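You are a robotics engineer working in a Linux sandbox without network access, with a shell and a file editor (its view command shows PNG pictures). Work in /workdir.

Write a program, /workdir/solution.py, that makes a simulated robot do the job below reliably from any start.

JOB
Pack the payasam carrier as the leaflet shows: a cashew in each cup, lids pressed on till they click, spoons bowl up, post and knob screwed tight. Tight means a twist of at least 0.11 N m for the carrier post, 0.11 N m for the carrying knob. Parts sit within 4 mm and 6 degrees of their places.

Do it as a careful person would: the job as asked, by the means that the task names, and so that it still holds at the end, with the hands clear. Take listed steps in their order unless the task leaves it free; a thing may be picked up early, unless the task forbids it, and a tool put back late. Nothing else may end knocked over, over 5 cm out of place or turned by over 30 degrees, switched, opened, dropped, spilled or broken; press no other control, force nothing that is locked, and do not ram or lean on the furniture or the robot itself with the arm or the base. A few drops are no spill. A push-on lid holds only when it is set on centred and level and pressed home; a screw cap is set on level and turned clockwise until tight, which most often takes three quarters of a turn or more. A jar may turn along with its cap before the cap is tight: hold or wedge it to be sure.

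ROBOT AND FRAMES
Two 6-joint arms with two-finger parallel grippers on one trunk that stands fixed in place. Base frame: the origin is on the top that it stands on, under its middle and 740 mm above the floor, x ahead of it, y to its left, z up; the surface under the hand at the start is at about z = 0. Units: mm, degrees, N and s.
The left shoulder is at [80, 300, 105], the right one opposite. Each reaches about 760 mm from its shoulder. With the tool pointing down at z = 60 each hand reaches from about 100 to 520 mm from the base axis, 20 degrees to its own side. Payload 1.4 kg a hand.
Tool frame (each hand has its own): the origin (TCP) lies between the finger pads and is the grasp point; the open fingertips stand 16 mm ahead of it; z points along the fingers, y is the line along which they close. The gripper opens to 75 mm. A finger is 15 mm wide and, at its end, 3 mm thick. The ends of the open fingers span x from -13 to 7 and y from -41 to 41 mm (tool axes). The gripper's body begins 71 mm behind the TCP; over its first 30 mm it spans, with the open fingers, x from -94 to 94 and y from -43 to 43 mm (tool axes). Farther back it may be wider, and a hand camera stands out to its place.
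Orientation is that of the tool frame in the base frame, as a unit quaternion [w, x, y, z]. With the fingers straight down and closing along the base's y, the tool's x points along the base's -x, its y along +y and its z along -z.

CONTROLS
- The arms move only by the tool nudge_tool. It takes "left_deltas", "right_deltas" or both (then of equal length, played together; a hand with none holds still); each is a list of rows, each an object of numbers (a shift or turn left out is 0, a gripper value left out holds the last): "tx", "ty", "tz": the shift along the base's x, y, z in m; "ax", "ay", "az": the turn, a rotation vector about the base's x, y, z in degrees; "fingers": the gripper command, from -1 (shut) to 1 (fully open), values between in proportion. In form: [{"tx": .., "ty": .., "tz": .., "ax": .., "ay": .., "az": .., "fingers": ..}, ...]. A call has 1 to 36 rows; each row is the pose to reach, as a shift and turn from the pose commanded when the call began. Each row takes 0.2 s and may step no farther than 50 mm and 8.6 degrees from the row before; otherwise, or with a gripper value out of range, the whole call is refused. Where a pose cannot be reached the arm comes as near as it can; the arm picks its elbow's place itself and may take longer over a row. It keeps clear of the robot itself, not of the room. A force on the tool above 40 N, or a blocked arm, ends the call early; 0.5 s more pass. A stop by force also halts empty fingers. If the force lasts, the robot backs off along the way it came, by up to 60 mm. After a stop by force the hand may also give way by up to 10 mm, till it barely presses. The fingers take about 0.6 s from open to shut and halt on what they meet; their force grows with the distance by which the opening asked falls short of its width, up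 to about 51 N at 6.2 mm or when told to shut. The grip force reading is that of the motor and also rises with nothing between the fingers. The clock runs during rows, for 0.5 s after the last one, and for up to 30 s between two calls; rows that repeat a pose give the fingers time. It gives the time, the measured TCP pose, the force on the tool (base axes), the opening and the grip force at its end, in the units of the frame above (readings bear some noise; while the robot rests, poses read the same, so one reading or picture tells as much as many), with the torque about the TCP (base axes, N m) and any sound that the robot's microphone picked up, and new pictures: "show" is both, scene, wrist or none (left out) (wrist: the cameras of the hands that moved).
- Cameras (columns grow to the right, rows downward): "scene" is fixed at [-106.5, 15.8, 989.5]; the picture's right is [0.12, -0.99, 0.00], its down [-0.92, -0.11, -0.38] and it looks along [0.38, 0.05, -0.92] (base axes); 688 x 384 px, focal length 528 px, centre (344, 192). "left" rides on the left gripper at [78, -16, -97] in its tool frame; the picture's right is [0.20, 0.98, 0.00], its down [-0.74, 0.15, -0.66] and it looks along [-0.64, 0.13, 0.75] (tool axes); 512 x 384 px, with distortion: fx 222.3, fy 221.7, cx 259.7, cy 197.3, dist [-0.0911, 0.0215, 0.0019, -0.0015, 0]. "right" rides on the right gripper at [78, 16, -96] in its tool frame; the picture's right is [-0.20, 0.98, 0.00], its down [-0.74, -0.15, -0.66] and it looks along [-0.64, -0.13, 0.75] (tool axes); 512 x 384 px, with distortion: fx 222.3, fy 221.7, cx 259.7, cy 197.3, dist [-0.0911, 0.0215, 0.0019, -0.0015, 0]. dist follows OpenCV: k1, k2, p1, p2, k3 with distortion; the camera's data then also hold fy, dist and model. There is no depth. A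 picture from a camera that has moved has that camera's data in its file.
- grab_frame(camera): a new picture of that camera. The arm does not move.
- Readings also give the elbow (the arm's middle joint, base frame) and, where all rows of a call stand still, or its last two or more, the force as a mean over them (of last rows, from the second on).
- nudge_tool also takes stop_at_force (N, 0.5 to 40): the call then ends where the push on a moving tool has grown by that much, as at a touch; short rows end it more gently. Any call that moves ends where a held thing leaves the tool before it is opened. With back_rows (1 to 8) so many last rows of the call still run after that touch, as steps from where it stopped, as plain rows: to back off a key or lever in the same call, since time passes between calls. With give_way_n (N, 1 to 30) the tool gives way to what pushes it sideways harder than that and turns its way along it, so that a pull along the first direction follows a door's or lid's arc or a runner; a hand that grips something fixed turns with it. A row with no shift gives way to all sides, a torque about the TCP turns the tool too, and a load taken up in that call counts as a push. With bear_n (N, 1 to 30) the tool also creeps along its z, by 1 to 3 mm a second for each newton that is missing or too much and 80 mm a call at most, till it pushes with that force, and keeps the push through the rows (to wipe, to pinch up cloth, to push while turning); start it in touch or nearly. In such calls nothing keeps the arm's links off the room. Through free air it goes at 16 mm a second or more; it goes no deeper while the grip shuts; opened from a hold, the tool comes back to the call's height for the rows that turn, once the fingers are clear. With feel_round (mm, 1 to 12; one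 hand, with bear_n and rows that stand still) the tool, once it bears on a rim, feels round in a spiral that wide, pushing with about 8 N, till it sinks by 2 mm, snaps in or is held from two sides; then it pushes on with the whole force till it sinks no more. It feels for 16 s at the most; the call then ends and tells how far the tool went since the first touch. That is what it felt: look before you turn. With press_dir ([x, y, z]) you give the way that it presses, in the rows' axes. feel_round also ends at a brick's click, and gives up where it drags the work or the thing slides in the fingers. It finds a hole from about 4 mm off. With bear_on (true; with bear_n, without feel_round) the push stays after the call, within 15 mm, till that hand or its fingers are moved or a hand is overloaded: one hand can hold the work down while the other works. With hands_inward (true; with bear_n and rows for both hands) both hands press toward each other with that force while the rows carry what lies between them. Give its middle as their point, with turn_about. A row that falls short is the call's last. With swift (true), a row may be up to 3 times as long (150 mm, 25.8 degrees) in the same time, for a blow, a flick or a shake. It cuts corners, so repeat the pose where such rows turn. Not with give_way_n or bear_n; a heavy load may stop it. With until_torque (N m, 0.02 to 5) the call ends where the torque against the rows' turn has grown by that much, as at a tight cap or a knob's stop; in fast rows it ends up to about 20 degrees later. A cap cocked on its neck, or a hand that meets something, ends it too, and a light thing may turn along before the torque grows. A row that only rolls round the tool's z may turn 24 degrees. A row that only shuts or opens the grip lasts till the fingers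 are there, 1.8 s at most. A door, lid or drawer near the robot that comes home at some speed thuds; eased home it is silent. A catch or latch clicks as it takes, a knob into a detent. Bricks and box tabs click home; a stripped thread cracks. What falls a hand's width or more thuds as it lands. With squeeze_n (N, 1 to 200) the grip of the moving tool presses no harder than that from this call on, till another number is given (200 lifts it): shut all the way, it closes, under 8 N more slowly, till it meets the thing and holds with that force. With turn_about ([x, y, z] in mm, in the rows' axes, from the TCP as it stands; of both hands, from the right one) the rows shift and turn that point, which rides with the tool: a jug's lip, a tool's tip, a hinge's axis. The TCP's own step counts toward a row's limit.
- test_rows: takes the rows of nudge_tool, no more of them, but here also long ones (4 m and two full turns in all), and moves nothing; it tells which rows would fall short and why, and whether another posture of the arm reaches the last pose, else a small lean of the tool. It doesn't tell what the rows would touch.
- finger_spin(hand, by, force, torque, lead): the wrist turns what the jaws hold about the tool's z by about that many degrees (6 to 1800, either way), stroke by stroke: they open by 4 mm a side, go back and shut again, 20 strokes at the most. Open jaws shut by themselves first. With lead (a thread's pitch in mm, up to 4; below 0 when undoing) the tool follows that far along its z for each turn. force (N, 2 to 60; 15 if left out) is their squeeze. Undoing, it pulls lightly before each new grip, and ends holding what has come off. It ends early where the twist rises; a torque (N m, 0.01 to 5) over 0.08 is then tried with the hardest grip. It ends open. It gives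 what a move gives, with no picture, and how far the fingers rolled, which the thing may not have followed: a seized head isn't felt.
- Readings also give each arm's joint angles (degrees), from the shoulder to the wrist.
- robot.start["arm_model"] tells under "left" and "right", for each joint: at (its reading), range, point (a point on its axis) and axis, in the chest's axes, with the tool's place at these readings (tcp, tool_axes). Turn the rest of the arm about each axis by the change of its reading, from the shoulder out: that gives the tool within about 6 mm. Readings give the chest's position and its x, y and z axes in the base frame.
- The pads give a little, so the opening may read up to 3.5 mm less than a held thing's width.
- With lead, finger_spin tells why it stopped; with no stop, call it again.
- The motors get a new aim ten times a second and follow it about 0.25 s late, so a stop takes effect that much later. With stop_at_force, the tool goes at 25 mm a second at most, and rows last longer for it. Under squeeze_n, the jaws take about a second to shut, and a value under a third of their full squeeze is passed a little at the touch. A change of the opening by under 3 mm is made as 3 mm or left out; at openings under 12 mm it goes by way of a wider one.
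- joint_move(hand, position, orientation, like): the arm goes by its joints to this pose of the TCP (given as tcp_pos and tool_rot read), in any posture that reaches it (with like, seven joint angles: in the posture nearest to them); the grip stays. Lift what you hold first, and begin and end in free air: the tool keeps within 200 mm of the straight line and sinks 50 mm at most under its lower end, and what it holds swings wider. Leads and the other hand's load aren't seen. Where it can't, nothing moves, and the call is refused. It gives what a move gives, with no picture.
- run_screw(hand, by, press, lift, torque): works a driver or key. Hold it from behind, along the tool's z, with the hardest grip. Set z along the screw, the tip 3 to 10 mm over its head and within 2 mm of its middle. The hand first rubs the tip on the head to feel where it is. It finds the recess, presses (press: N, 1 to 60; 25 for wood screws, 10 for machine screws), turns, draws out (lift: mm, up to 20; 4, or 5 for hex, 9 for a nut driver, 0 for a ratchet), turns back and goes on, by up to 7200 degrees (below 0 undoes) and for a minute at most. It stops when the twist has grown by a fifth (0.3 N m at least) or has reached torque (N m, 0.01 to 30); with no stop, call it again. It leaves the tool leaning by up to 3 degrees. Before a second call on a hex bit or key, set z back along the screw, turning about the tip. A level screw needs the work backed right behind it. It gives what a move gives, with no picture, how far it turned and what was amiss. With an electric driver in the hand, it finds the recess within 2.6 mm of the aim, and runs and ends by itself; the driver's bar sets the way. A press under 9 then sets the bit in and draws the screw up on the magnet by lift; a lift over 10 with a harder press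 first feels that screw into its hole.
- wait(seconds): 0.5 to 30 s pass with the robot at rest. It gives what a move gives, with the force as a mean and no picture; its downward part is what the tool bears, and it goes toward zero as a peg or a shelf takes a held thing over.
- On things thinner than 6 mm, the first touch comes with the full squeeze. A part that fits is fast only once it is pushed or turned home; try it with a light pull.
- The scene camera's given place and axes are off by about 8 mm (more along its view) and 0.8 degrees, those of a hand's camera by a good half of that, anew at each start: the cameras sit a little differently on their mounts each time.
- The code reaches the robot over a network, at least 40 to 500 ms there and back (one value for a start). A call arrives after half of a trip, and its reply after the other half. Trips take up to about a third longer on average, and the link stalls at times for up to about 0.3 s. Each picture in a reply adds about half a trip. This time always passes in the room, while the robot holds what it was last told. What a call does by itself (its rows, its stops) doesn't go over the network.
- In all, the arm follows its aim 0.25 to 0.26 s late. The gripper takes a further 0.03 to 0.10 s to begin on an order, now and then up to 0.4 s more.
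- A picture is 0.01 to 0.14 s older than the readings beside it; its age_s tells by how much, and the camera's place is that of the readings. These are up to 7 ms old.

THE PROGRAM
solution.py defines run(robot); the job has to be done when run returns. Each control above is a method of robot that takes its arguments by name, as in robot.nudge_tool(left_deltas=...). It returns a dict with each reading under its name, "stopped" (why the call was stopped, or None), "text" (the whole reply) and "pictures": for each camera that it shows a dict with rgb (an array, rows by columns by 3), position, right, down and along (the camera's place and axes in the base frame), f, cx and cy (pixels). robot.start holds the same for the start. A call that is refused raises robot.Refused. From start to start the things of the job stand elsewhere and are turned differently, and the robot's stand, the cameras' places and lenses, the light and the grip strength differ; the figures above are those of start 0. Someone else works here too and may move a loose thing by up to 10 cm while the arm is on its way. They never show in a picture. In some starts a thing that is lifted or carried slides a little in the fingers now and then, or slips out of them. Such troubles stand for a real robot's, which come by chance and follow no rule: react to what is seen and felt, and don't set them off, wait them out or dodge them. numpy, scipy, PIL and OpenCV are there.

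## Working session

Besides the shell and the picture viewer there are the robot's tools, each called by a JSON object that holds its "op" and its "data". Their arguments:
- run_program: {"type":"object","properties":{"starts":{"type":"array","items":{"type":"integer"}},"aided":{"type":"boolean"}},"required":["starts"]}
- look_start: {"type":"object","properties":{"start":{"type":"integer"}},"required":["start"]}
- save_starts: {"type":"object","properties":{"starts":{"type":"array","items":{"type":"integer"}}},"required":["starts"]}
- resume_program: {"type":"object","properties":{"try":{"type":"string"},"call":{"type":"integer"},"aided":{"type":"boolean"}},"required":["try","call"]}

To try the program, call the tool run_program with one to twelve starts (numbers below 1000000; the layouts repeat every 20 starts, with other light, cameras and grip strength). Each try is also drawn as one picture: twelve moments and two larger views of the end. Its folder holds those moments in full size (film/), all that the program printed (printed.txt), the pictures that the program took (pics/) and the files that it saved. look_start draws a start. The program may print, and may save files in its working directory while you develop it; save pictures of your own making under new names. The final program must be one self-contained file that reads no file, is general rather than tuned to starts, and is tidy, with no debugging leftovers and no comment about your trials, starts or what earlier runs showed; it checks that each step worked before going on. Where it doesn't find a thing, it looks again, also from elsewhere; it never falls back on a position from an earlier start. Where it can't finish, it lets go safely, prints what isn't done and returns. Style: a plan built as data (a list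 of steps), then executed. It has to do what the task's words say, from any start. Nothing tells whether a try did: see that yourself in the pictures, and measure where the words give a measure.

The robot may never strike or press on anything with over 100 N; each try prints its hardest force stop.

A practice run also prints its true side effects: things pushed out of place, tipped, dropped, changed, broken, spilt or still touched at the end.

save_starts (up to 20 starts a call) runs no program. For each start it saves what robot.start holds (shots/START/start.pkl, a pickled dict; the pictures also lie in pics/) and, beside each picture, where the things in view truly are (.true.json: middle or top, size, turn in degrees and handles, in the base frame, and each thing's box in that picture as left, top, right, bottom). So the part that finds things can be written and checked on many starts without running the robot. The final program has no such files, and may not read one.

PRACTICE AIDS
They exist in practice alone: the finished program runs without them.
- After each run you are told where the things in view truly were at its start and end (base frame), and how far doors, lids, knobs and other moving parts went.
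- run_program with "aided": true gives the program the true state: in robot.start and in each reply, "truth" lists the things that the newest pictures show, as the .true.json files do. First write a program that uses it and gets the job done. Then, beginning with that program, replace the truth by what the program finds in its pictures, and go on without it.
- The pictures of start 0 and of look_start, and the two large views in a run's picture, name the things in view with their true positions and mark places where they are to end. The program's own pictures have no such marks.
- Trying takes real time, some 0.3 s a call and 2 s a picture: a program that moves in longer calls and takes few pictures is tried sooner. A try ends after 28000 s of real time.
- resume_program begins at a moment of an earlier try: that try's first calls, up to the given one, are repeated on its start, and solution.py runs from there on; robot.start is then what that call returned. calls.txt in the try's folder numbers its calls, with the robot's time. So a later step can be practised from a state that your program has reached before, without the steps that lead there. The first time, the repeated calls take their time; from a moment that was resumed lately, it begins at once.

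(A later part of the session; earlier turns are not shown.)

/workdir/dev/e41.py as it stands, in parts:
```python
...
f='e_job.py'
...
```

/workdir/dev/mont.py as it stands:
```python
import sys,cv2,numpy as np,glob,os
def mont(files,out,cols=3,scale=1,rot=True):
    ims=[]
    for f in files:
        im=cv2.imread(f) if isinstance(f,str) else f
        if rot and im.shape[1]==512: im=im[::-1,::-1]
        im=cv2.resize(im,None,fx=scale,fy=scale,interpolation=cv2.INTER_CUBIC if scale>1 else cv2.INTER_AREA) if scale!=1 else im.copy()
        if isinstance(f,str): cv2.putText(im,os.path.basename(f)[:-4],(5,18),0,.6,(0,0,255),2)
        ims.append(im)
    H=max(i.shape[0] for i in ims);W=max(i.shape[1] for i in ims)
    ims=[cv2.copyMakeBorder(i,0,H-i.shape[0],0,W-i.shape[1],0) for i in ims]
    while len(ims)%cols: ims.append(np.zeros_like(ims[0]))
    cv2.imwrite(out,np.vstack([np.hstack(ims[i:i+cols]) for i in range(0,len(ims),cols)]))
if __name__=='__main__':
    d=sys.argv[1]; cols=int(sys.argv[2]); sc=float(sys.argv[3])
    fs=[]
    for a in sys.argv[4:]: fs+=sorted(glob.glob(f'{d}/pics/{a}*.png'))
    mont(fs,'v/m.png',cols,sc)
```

View /workdir/v/m.png

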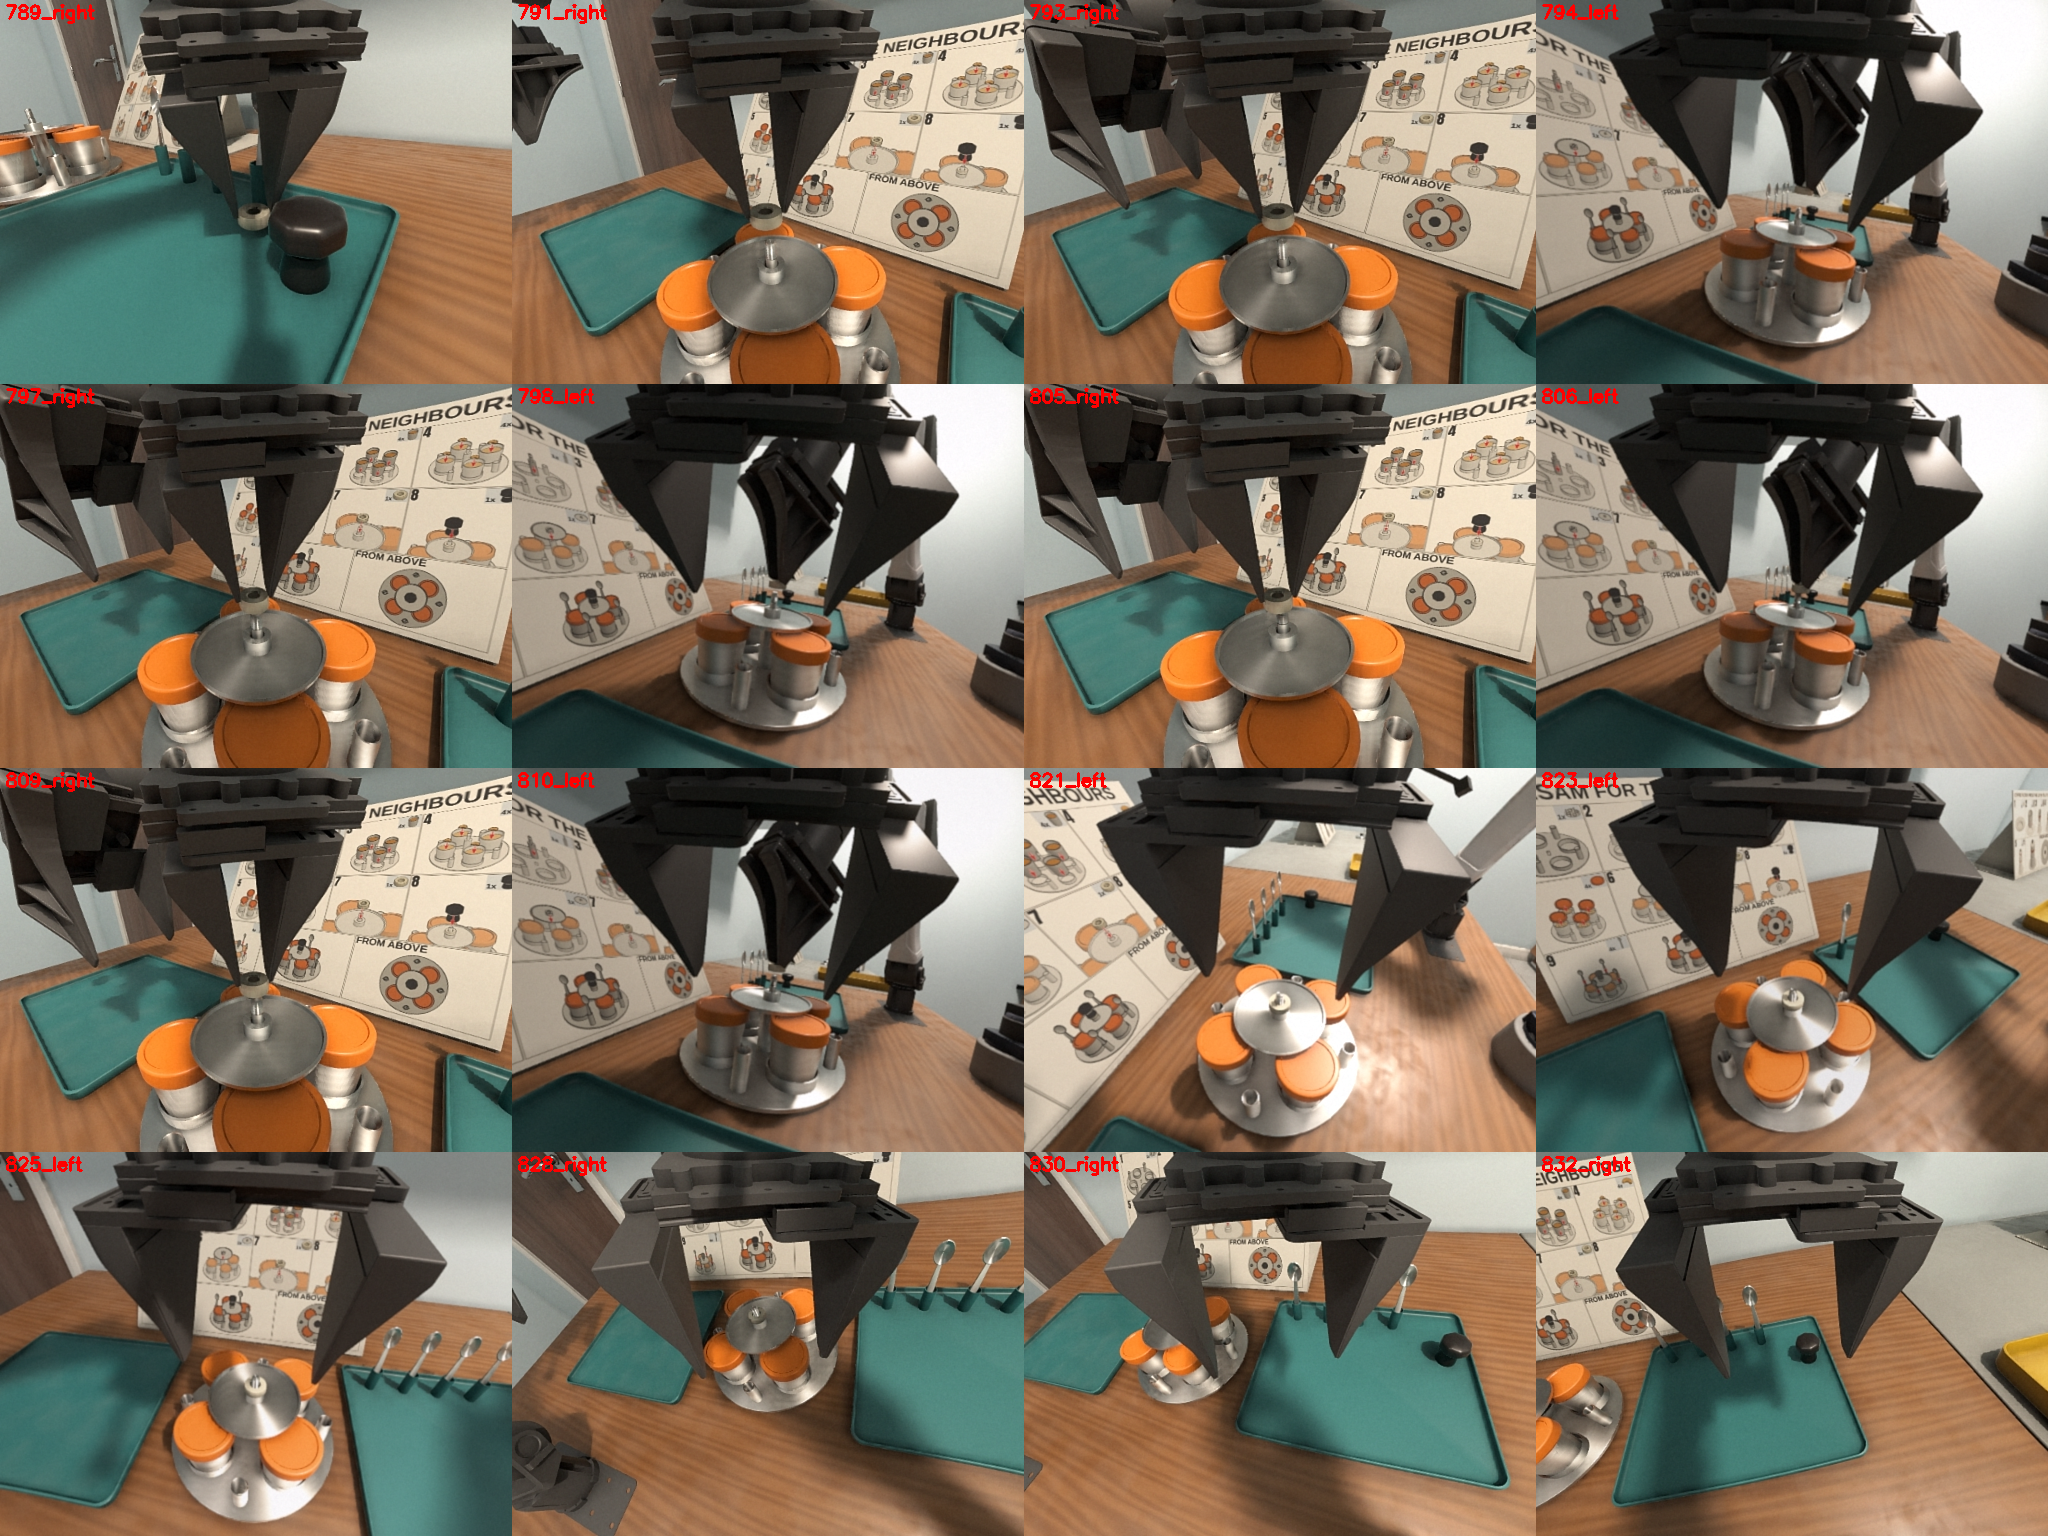

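```bash
cd /workdir; ls runs/047_start111/pics | grep -E "^(7[3-9]|8[0-9]).*png" | sed 's/.png//' | tr '\n' ' '; grep -v "nudge_tool\|grab_frame" runs/047_start111/calls.txt | head; cat runs/047_start111/pics/$(ls runs/047_start111/pics | grep json | sed -n 200p)
```

```text
733_right 735_right 737_right 738_left 740_right 741_left 745_right 746_left 748_right 749_left 753_right 756_left 769_right 775_right 778_right 783_right 785_right 787_right 788_left 795_right 796_left 806_right 807_left 809_right 810_left 815_right 818_right 822_right 827_right 829_right 831_right 833_right 835_right 838_right 843_right 850_right 852_right 854_right 858_left 862_left 866_left 871_left 873_left 875_left 876_right 880_left 881_right 888_left 889_right 891_left 892_right 894_left 895_right 899_left 337 601.7 s test_rows
463 776.4 s test_rows
464 780.1 s test_rows
466 784.8 s test_rows
479 818.1 s test_rows
{"position": [52.4, -65.7, 139.1], "right": [-0.5375, 0.8306, 0.1455], "down": [0.1204, -0.095, 0.9882], "along": [0.8346, 0.5487, -0.049], "f": 222.3, "cx": 259.7, "cy": 197.3, "fy": 221.7, "dist": [-0.0911, 0.0215, 0.0019, -0.0015, 0], "model": "radial", "age_s": 0.079}
```

```bash
cd /workdir; for r in runs/04[0-6]_*; do grep -H "left the tool" $r/trace.txt 2>/dev/null | grep TROUBLE | cut -c1-140; done; grep -h "clamped" runs/04[0-6]_*/trace.txt | awk '{print $3}' | tr '\n' ' '
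```

```text
runs/043_start99/trace.txt:289 TROUBLE the left arm was stopped: stopped in row 4 (left hand): the held thing left the tool; the commanded p
runs/044_start225/trace.txt:470 TROUBLE the left arm was stopped: stopped in row 23 (left hand): the held thing left the tool; the commanded
runs/046_start259/trace.txt:504 TROUBLE the left arm was stopped: stopped in row 2 (left hand): the held thing left the tool; the commanded 
17.6 18.6 17.7 18.1 18.0 18.4 18.1 18.5 18.5 17.7 18.5 17.9 18.1 17.7 18.2 18.2 17.9 17.9 17.4 18.2 18.0 18.0 17.6 17.6 18.4 18.8 18.3 18.3 18.1 
```

```bash
cd /workdir; python3 dev/mont.py runs/047_start111 4 1.0 753_right 756_left 769_right 775_right 778_right 783_right 785_right 787_right 788_left 795_right 796_left 806_right 807_left 809_right 810_left 815_right 2>&1 | tail -2
```

```text
(no output)
```

View /workdir/v/m.png

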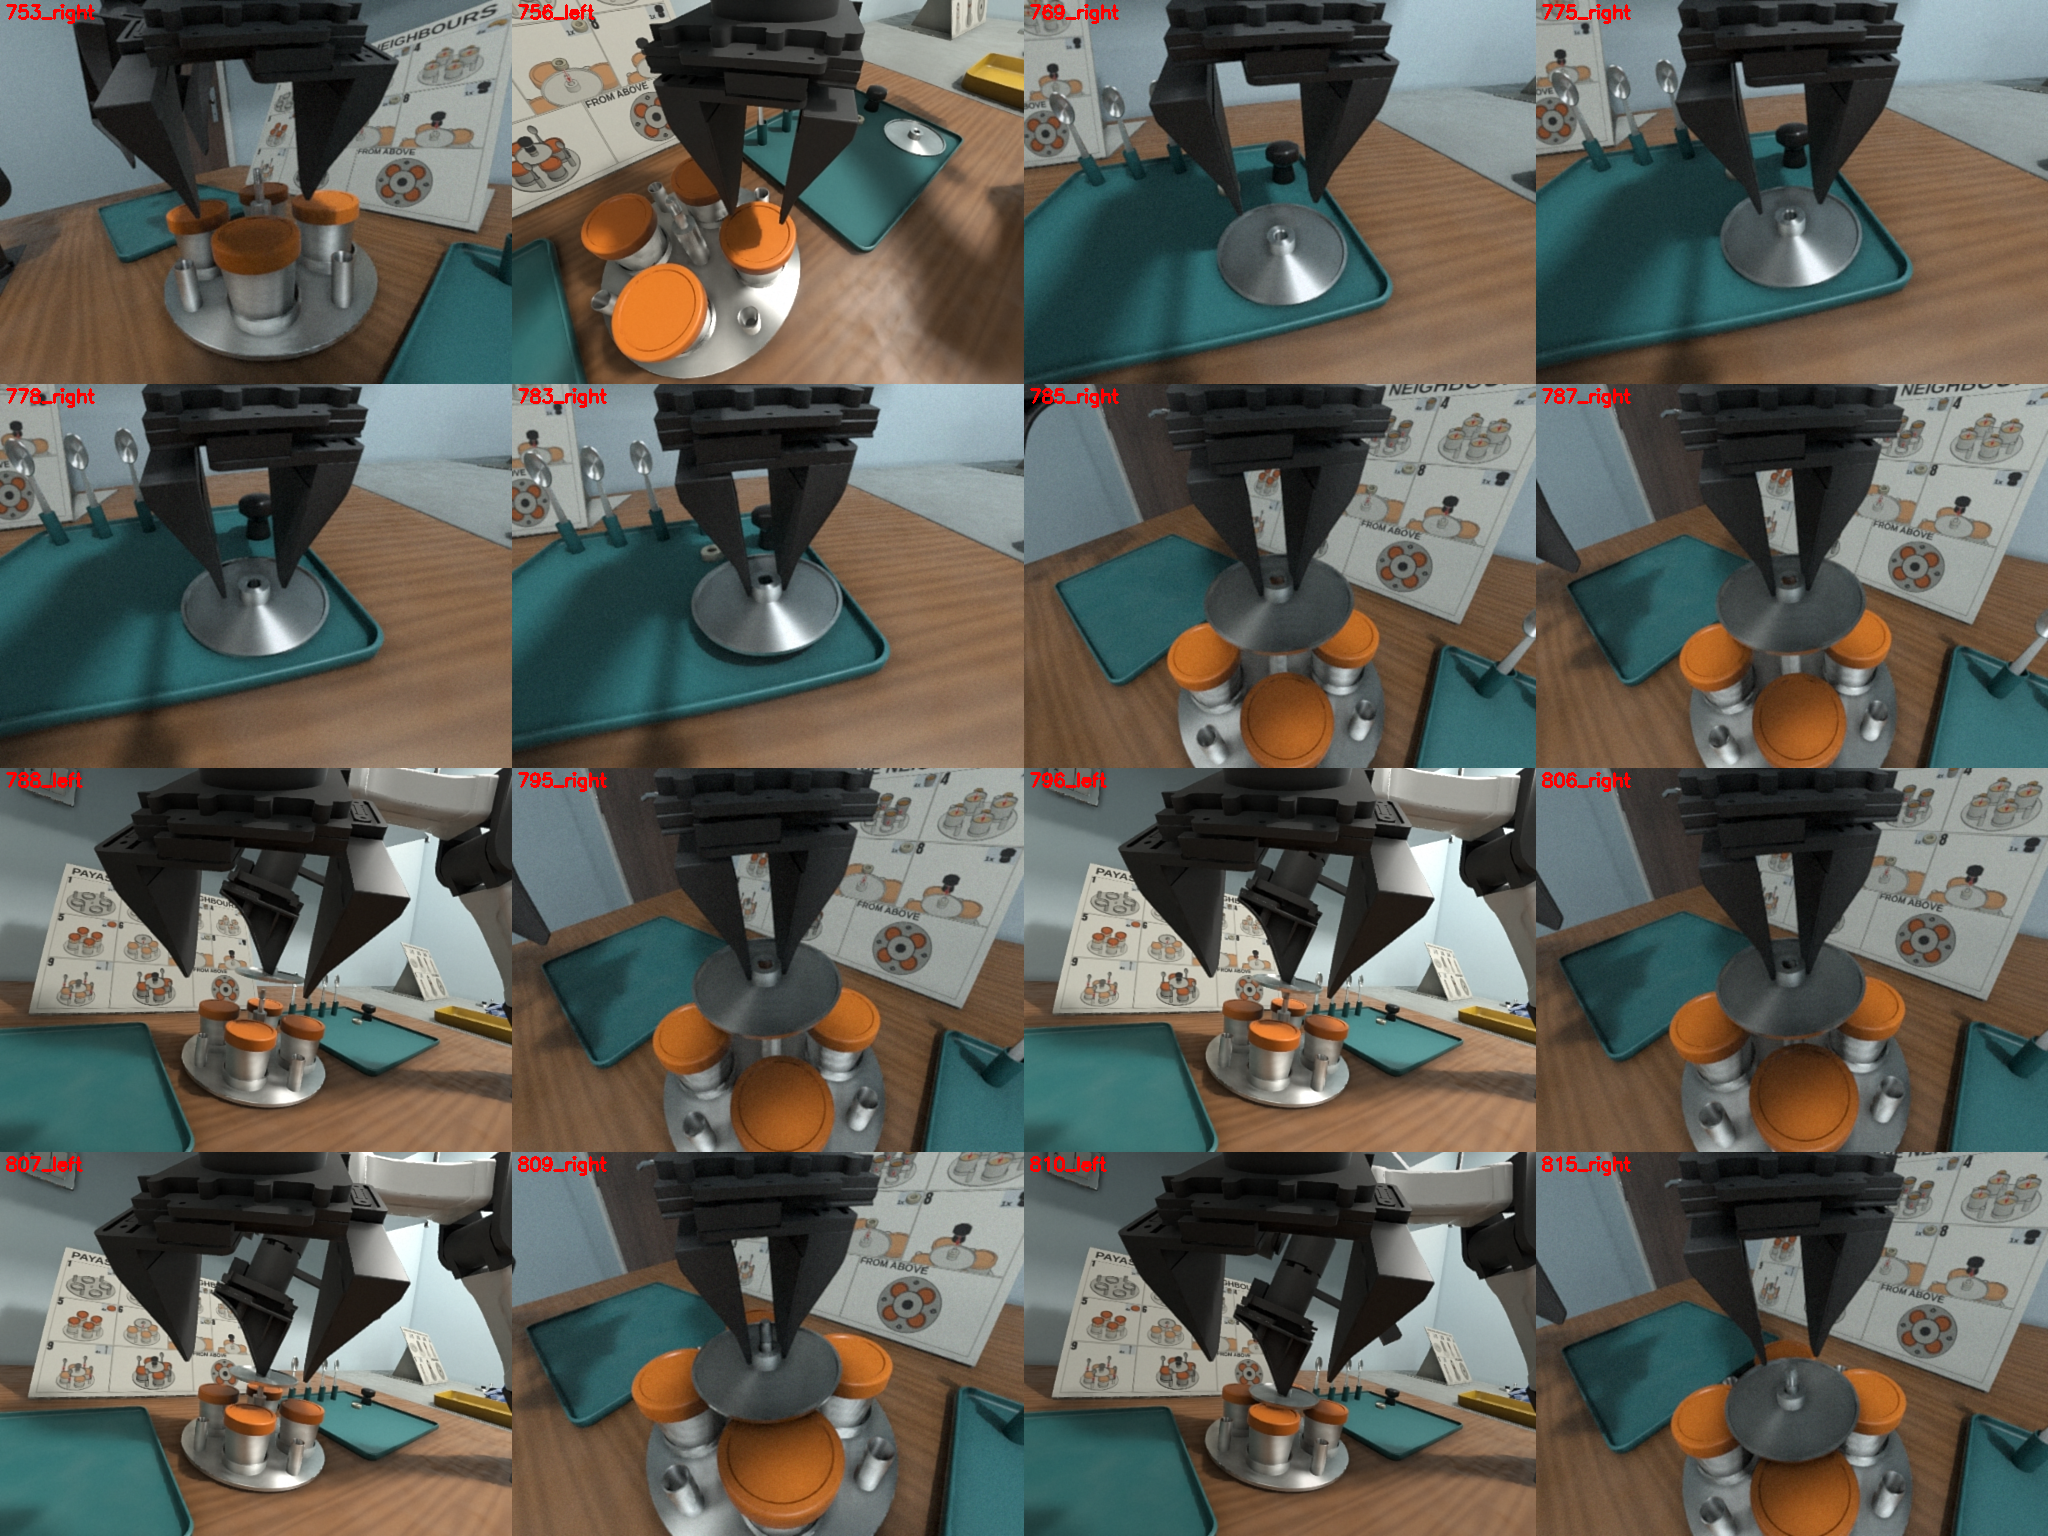

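```bash
cd /workdir; python3 dev/mont.py runs/047_start111 4 1.0 818_right 822_right 838_right 843_right 850_right 852_right 854_right 858_left 862_left 866_left 871_left 873_left 875_left 876_right 880_left 881_right 888_left 889_right 891_left 892_right 2>&1 | tail -2
```

```text
(no output)
```

View /workdir/v/m.png

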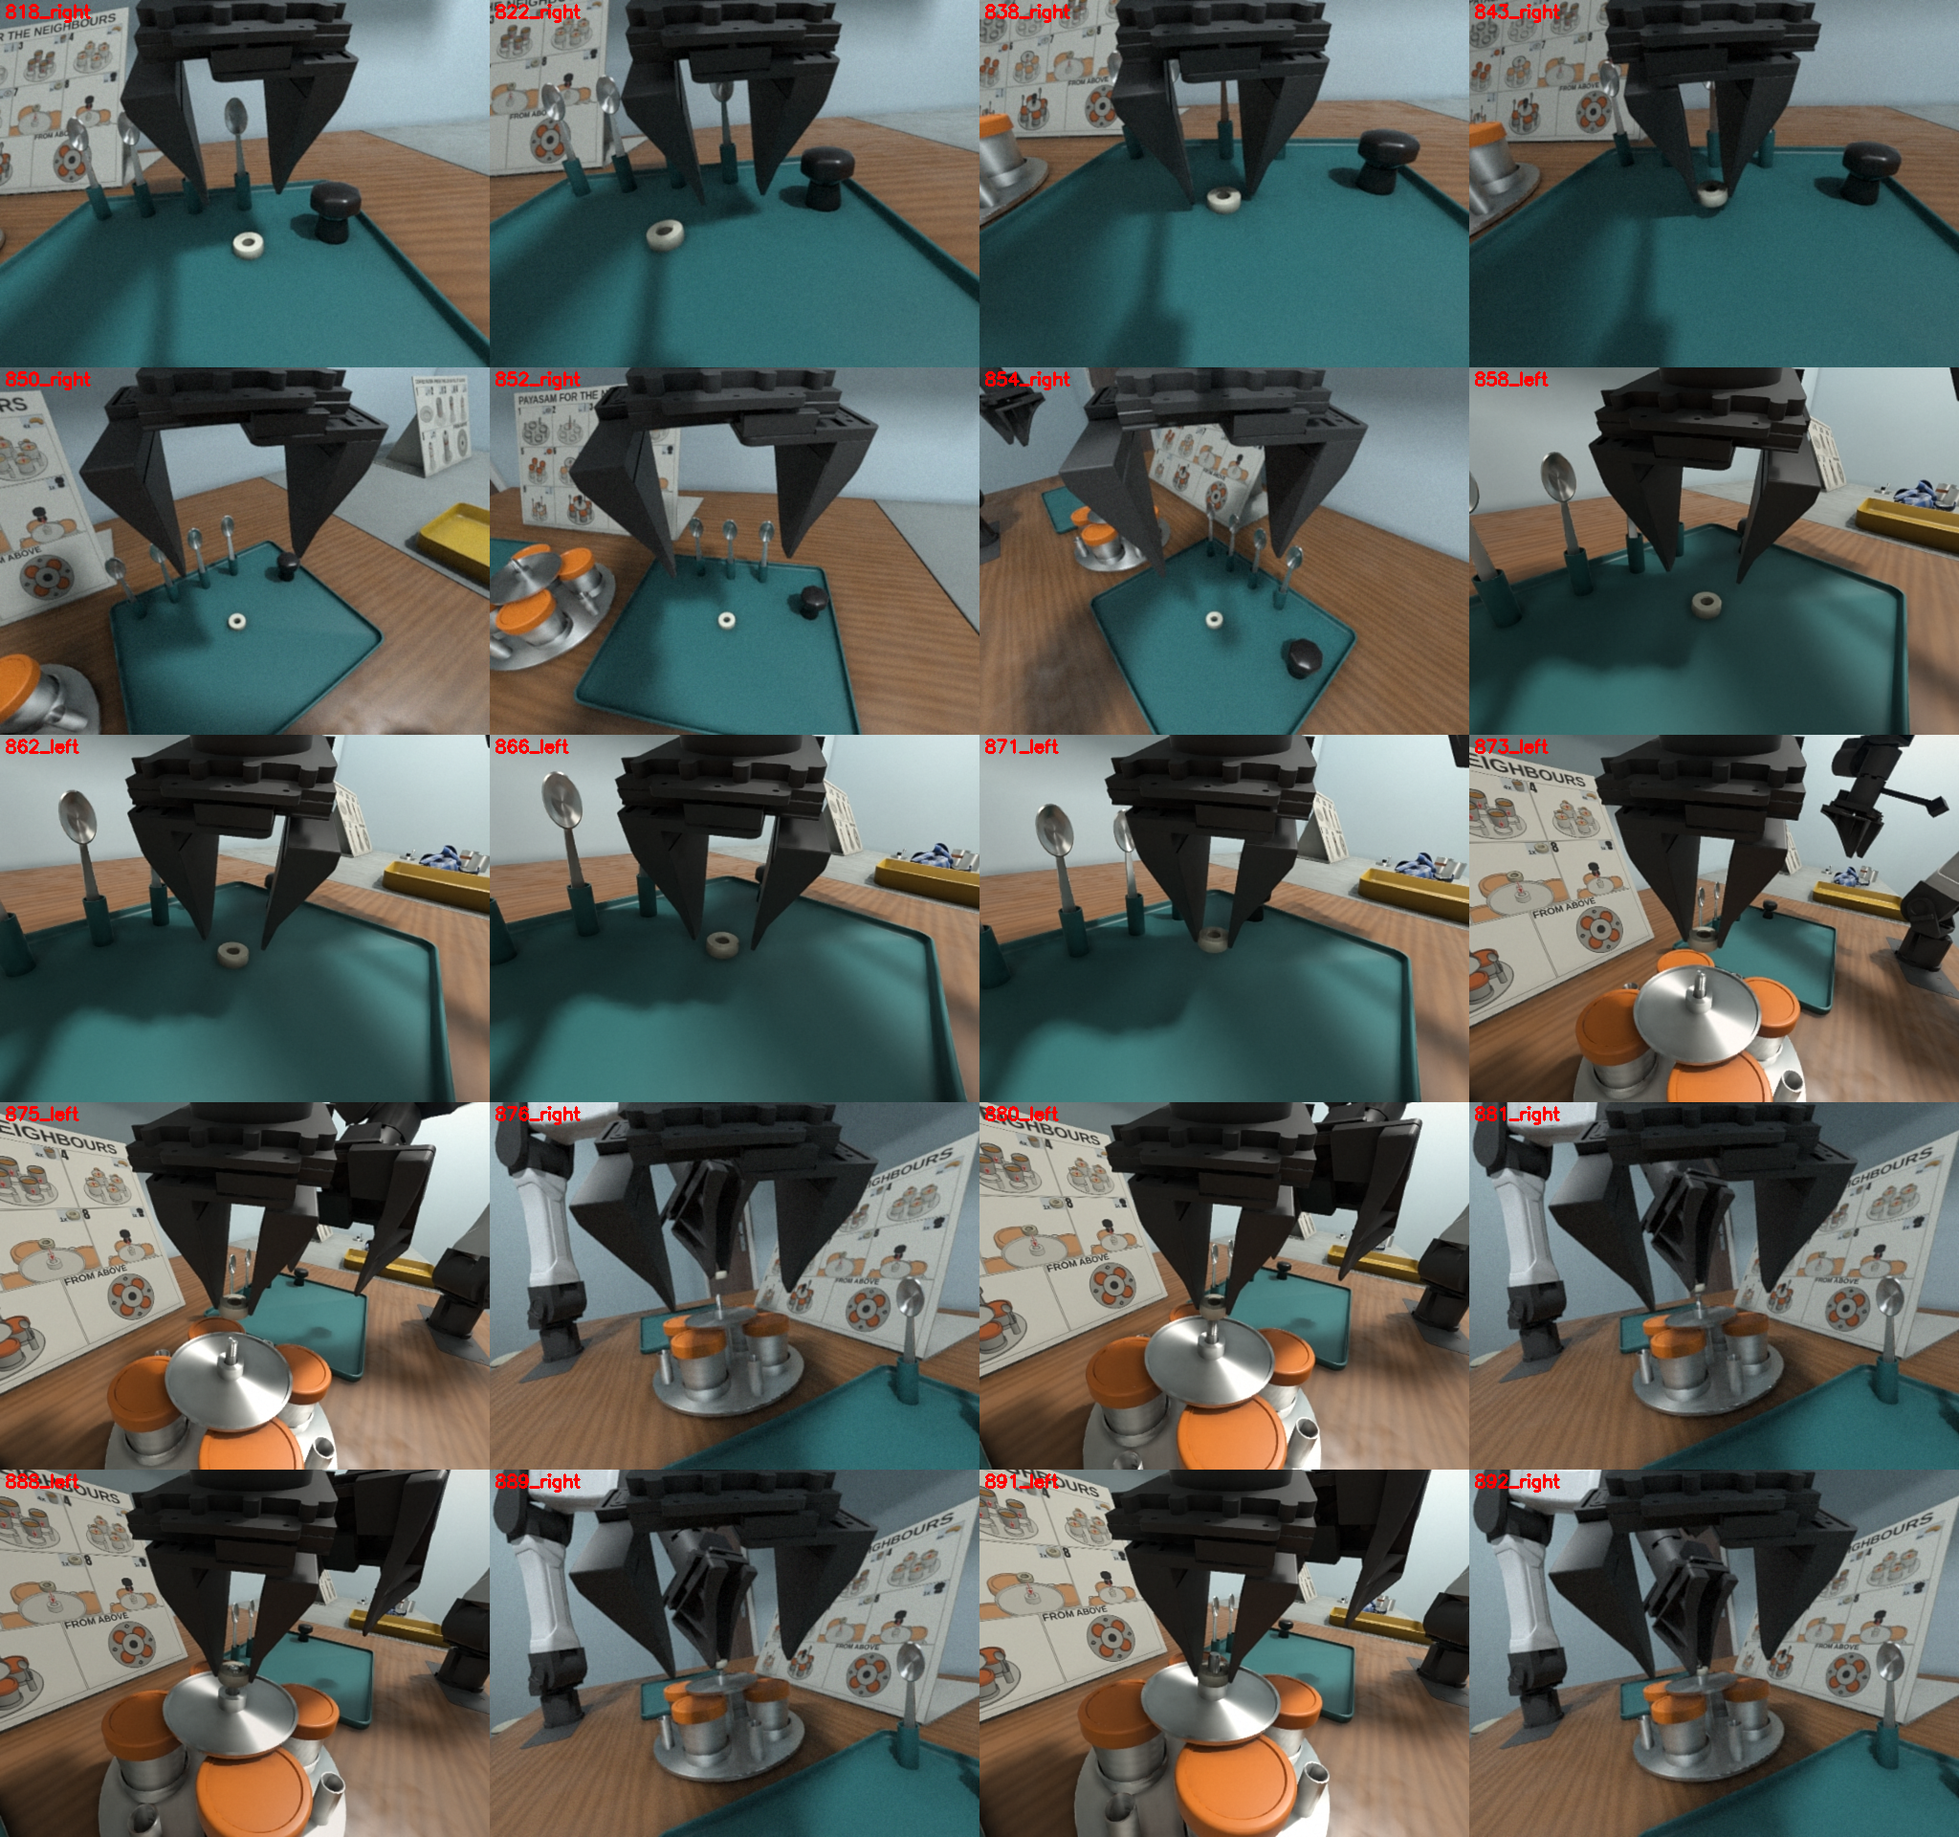

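```bash
cd /workdir; cat > /tmp/z.py <<'E'
import cv2, numpy as np, sys
run='runs/047_start100/pics/'
items=[('779_right',265,230),('789_right',252,215),('791_right',252,220),('793_right',252,220),('797_right',252,220),('805_right',252,220),('809_right',252,220),('794_left',265,195),('798_left',262,205),('806_left',262,210),('810_left',262,205),('821_left',255,235)]
import os
print([f for f in sorted(os.listdir(run)) if f.startswith(('77','78')) and f.endswith('png')])
T=[]
for n,x,y in items:
    im=cv2.imread(run+n+'.png')[::-1,::-1]
    c=cv2.resize(im[y-40:y+40,x-40:x+40],None,fx=6,fy=6,interpolation=cv2.INTER_CUBIC).copy()
    c=np.clip((c/255.)**0.7*255,0,255).astype(np.uint8)
    cv2.putText(c,n,(5,20),0,.7,(0,0,255),2);T.append(c)
cv2.imwrite('v/m.png',np.vstack([np.hstack(T[i:i+4]) for i in (0,4,8)]))
E
python3 /tmp/z.py
```

```text
['771_right.png', '774_right.png', '779_right.png', '789_right.png']
```

View /workdir/v/m.png

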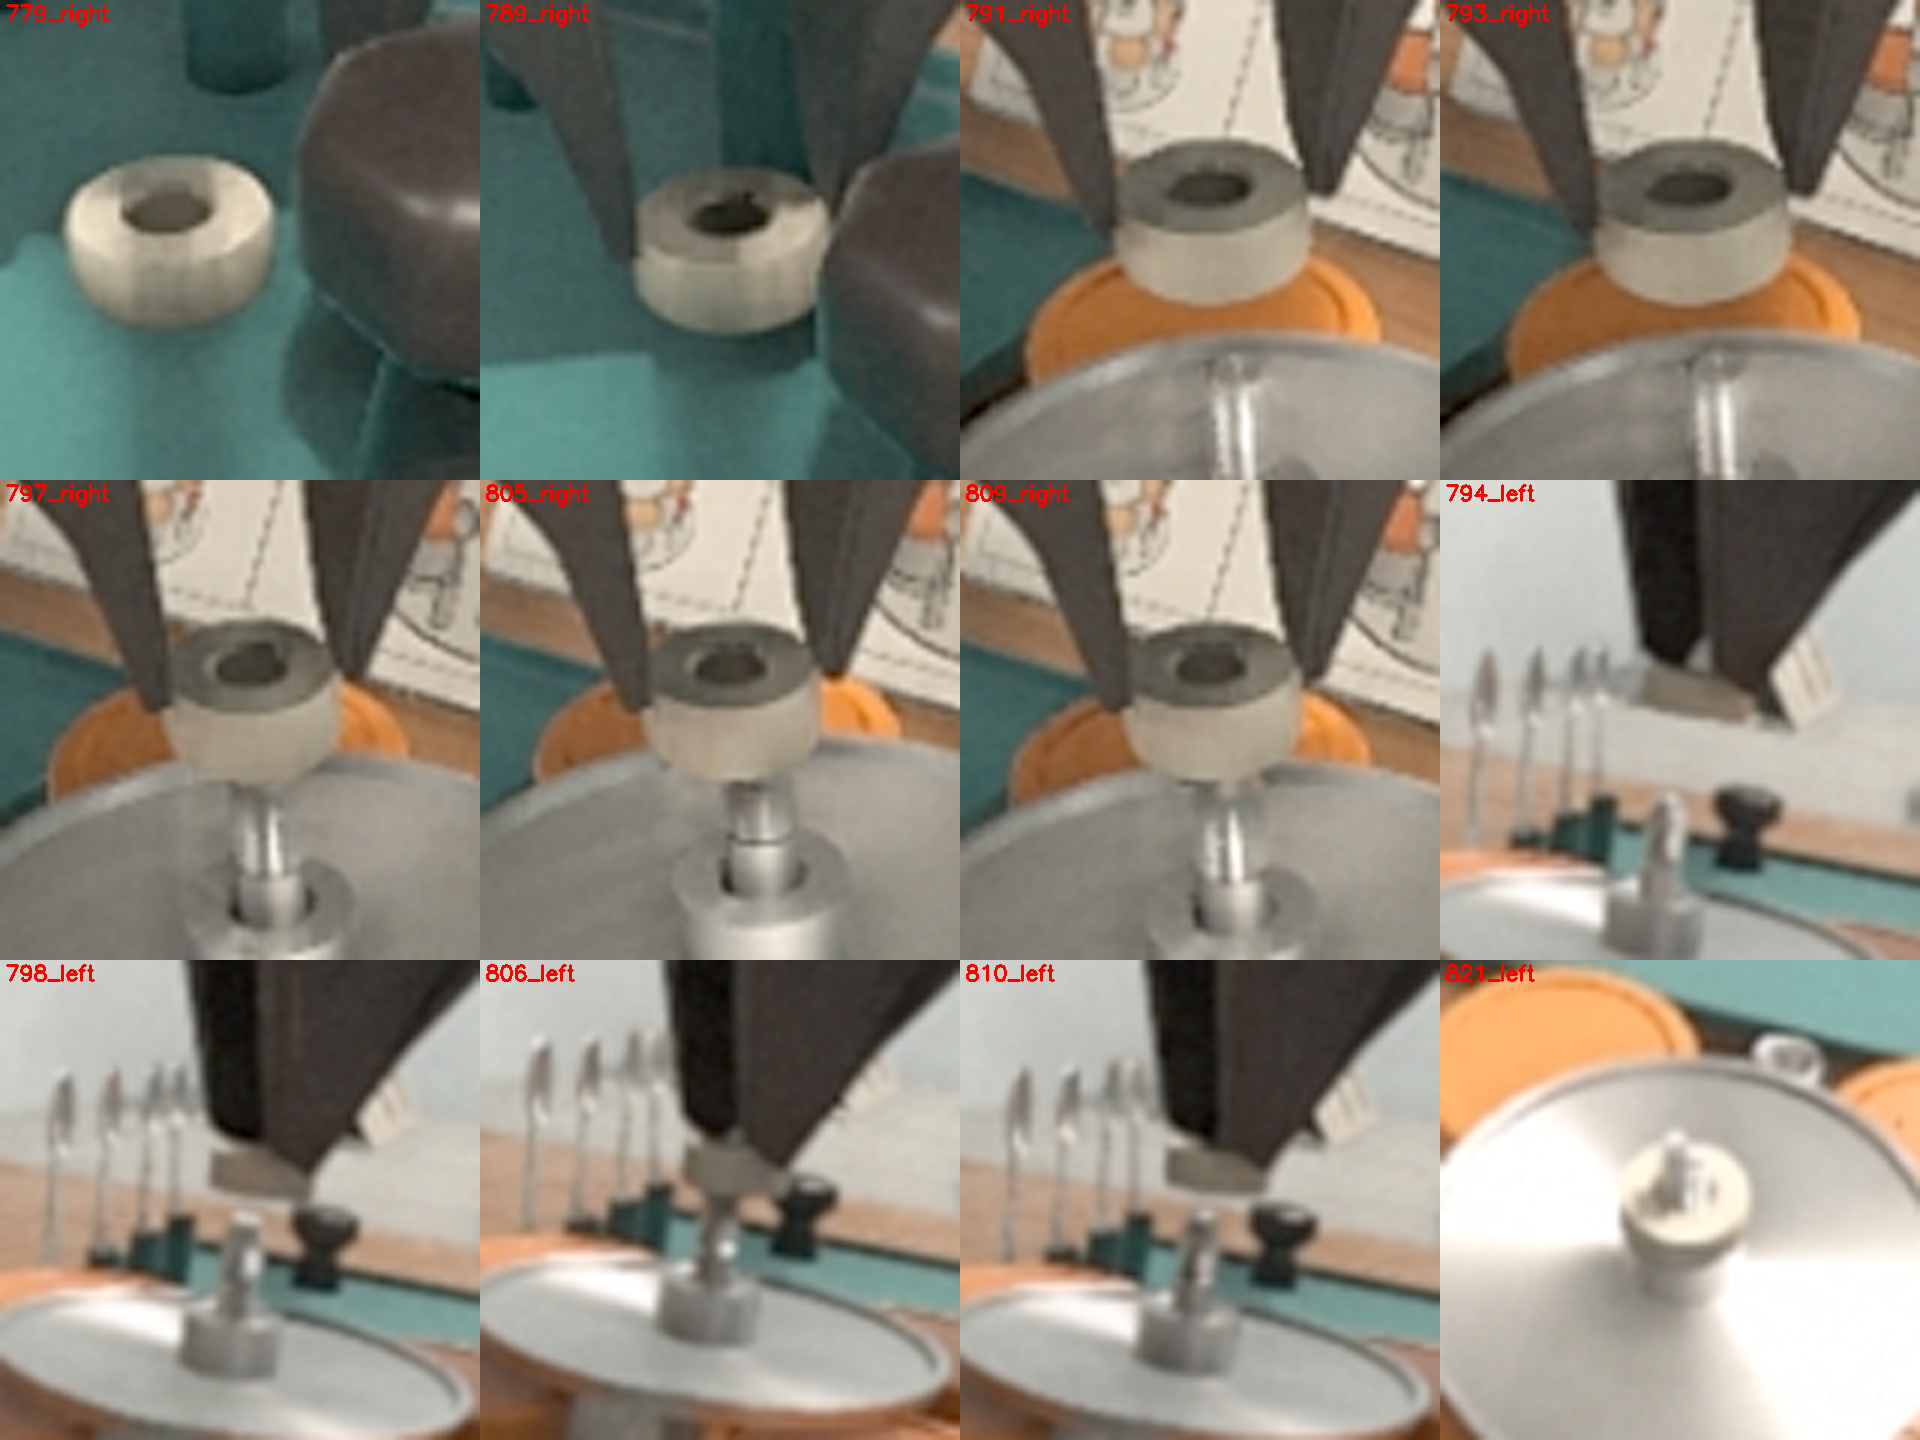

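```bash
cd /workdir; sed -n 718,738p runs/047_start100/calls.txt | awk '{printf "%s %s %.1f\n",$1,$4,$2-p; p=$2}' | tr '\n' ';'; echo; for x in "043_start99 289" "044_start225 470" "046_start259 504"; do set -- $x; echo == $1; awk -v n=$2 '$1>=n-12 && $1<=n' runs/$1/trace.txt | cut -c1-150; done; grep -n "class Body" -A48 src/b_see.py src/a_geo.py | cut -d- -f3- | head -70; cat dev/x9.py dev/rp3.py
```

```text
718 nudge_tool 1056.8;719 grab_frame 0.1;720 nudge_tool 5.2;721 nudge_tool 4.5;722 grab_frame 0.1;723 nudge_tool 1.5;724 nudge_tool 0.8;725 nudge_tool 0.8;726 nudge_tool 0.8;727 grab_frame 0.2;728 nudge_tool 1.0;729 nudge_tool 0.8;730 nudge_tool 0.8;731 nudge_tool 1.4;732 nudge_tool 0.9;733 nudge_tool 0.8;734 nudge_tool 2.0;735 nudge_tool 0.8;736 nudge_tool 1.1;737 grab_frame 0.1;738 nudge_tool 5.1;
== 043_start99
277   settle 1 [-0.2  1.6  1.4] -> [ 0.8  0.6 -0.5] [-0.3 -0.3  0.1]
278   look l [ 0.6  0.1 -0.3] carrier:0.41/0.3 cup:0.54/1.0
281   settle 2 [-0.2  2.   1.1] -> [ 0.9 -0.9  0. ] [-0.2 -0.5  0.2]
282   look l [ 0.6 -0.1 -0.2] carrier:0.42/0.3
284   settle 2 [ 1.5 -1.  -0.2] -> [ 0.1 -0.9 -0.9] [-0.  -0.4  0.2]
288   look l [ 1.7 -0.7  2.8] carrier:0.41/0.3 cup:0.56/0.7 ERR[ 0. -0. -1.] 1/1
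288   width 51.0
289   ! stopped in row 4 (left hand): the held thing left the tool; the commanded pose is now the measured one []
289 TROUBLE the left arm was stopped: stopped in row 4 (left hand): the held thing left the tool; the commanded pose is now the measured one
== 044_start225
459   look l [-0.7 -0.3 -0.1] carrier:0.47/0.2 cashew:0.53/1.0
460   settle 0 [1.3 0.2 0.5] -> [1.3 0.2 0.5] [ 0.3 -0.1 -0. ]
461   look l [ 0.1 -0.   0.4] carrier:0.49/0.2 cashew:0.49/1.0
463   settle 1 [-0.  -0.3  2.9] -> [-0.6 -0.4 -0.9] [-0.3  0.1 -0.1]
464   look l [-0.3 -0.   0.2] carrier:0.52/0.1
464   settle 0 [-0.9 -0.5 -0.6] -> [-0.9 -0.5 -0.6] [-0.3  0.2  0.1]
469   look l [ 0.9 -0.   0.1] carrier:0.54/0.2 cashew:0.52/0.7>[ 1.3 -0.   1.1 -2.7 -2.  -6. ] ERR[-1.  0. -3.] 1/4
469   width 13.9
470   ! heard: thud | stopped in row 23 (left hand): the held thing left the tool; the commanded pose is now the measured one ['heard']
470 TROUBLE the left arm was stopped: stopped in row 23 (left hand): the held thing left the tool; the commanded pose is now the measured one
== 046_start259
492   look l [0.4 0.  0. ] carrier:0.37/0.4
492 NOTICED cashew [432. 128.   4.] 0.21 0.24
492 ROUTE cashew [432. 128.   4.] [ 275. -119.   48.] 8.0 left 25.0 0 350.0 [-6.  0.  0.] direct
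494   look l [ 0.6 -0.3  1. ] cashew:0.33/1.0>[-0.4  0.5 -0.1 -0.   0.   2.5]
496   settle 1 [-1.1  0.9  1.5] -> [-0.3 -0.3 -1.1] [-0.1  0.2 -0.1]
497   look l [0.4 0.3 0.6] cashew:0.44/1.0>[ 0.2 -0.9 -0.   0.   0.  -0.5]
499   settle 1 [0.5 0.8 2. ] -> [ 0.4  0.  -0. ] [-0.2 -0.2  0.2]
500   look l [-0.   0.   0.2]
500   settle 0 [-0.   0.1  0.2] -> [-0.   0.1  0.2] [-0.2 -0.2  0.1]
504   ! stopped in row 2 (left hand): the held thing left the tool; the commanded pose is now the measured one []
504 TROUBLE the left arm was stopped: stopped in row 2 (left hand): the held thing left the tool; the commanded pose is now the measured one
src/b_see.py:35:class Body:
    """A rigid thing that rests in the room or rides on a parent (the carrier or a hand)."""
    squashed = False

    def __init__(self, belief, kind, local, cov, parent=None):
        self.belief, self.kind, self.local, self.parent = belief, kind, local, parent
        self.misses = 0
        belief.enrol(self, cov)

    def base(self):
        return self.parent.pose() if self.parent else np.eye(4)

    def pose(self):
        return self.base() @ self.local

    def place(self):
        return self.pose()[:3, 3]

    def middle(self):
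        return apply(self.pose(), self.kind.shape.middle)

    def correct(self, twist):
        self.local = twisted(self.local, twist)

    def sway(self, point):
        """How its own twist, given in the parent's axes, moves it about a point of the room."""
        return lever(point - self.place()) @ np.kron(np.eye(2), self.base()[:3, :3])

    def motion(self, point):
        rows = self.parent.motion(point) if self.parent else np.zeros((6, len(self.belief.cov)))
        rows[:, self.slot] += self.sway(point)
        return rows

    def attach(self, parent, pose, cov):
        self.parent, self.misses, self.squashed = parent, 0, False
        self.local = inv(self.base()) @ pose
        self.belief.reset(self, cov)


class Shot:
    """One picture of a hand camera, prepared for fitting outlines."""

    def __init__(self, picture, camera):
        self.lens = picture['f'], picture['fy'], picture['cx'], picture['cy'], picture['dist']
        self.camera = camera
        rgb = picture['rgb'].astype(np.float32) + 8
        self.image = cv2.GaussianBlur(20 * np.sqrt(rgb), (0, 0), 0.6)
        gx, gy = (cv2.Sobel(self.image, -1, *order) / 8 for order in ((1, 0), (0, 1)))
        xx, xy, yy = (gx * gx).sum(2), (gx * gy).sum(2), (gy * gy).sum(2)
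_CANDS = [('035_start23', 735, 15), ('035_start25', 647, 15), ('035_start20', 766, 15), ('035_start21', 741, 15)]
def experiment(robot):
    def gap(c):
        try: j = resume(*c[:2])
        except FileNotFoundError: return 999
        return sum(norm(a.reading[:3, 3] - robot.start[a.name + '_tcp_pos']) for a in j.arms)
    c = min(_CANDS, key=gap); print(c, gap(c))
    job = resume(*c[:2]); globals()["ATTEMPTS"] = 5
    for step in PLAN[:c[2]]:
        if step not in job.done and not job.attempt(step): break
    job.leave(); print('done', len(job.done))
"""replay a run from a checkpoint: exec this, then job = replay(RUN, n, end); finish(job) raises End"""
import sys, os, glob, pickle
os.makedirs('/tmp/rp', exist_ok=True); os.chdir('/tmp/rp')
exec(open(os.environ.get('PROG', '/workdir/dev/prog.py')).read() + open('/workdir/src/z_dev.py').read())
np.set_printoptions(suppress=True, linewidth=200)
class End(BaseException): pass
class Replay:
    Refused = KeyError
    def __init__(s, run, n, end, base=0):
        s.d = f'/workdir/runs/{run}'; s.start, s.log = pickle.load(open(s.d + '/log.pkl', 'rb')); s.i = n - base; s.end = end - base
        s.k = sum(l[0] == 'grab_frame' for l in s.log[:s.i]) - 1
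        s.files = sorted((f for f in glob.glob(s.d + '/pics/*.png') if '/000_' not in f), key=lambda f: int(f.split('/')[-1].split('_')[0]))
    def __getattr__(s, name):
        if name.startswith('_'): raise AttributeError(name)
        def call(**kw):
            if s.i >= min(s.end, len(s.log)): raise End
            n, k, rep = s.log[s.i]; s.i += 1
            if n != name: print('DIVERGED', s.i, n, name); raise End
            if n == 'grab_frame':
                s.k += 1; c = kw['camera']; p = dict(rep['pictures'][c]); s.file = s.files[s.k]; p['rgb'] = cv2.imread(s.file)[:, :, ::-1].copy(); s.pic = p; return {**rep, 'pictures': {c: p}}
            return rep
        return call
def replay(run, n, end):
    global REC, RP
    RP = Replay(run, n, end); REC = _Rec(RP); return resume(run, n)
def ckpts(run): return {l.split(' ', 2)[2].strip(): int(l.split()[0]) for l in open(f'/workdir/runs/{run}/trace.txt') if ' CKPT ' in l}
def _draw(*a): pass
def ckpt(*a): pass
def say(*a): pass
```

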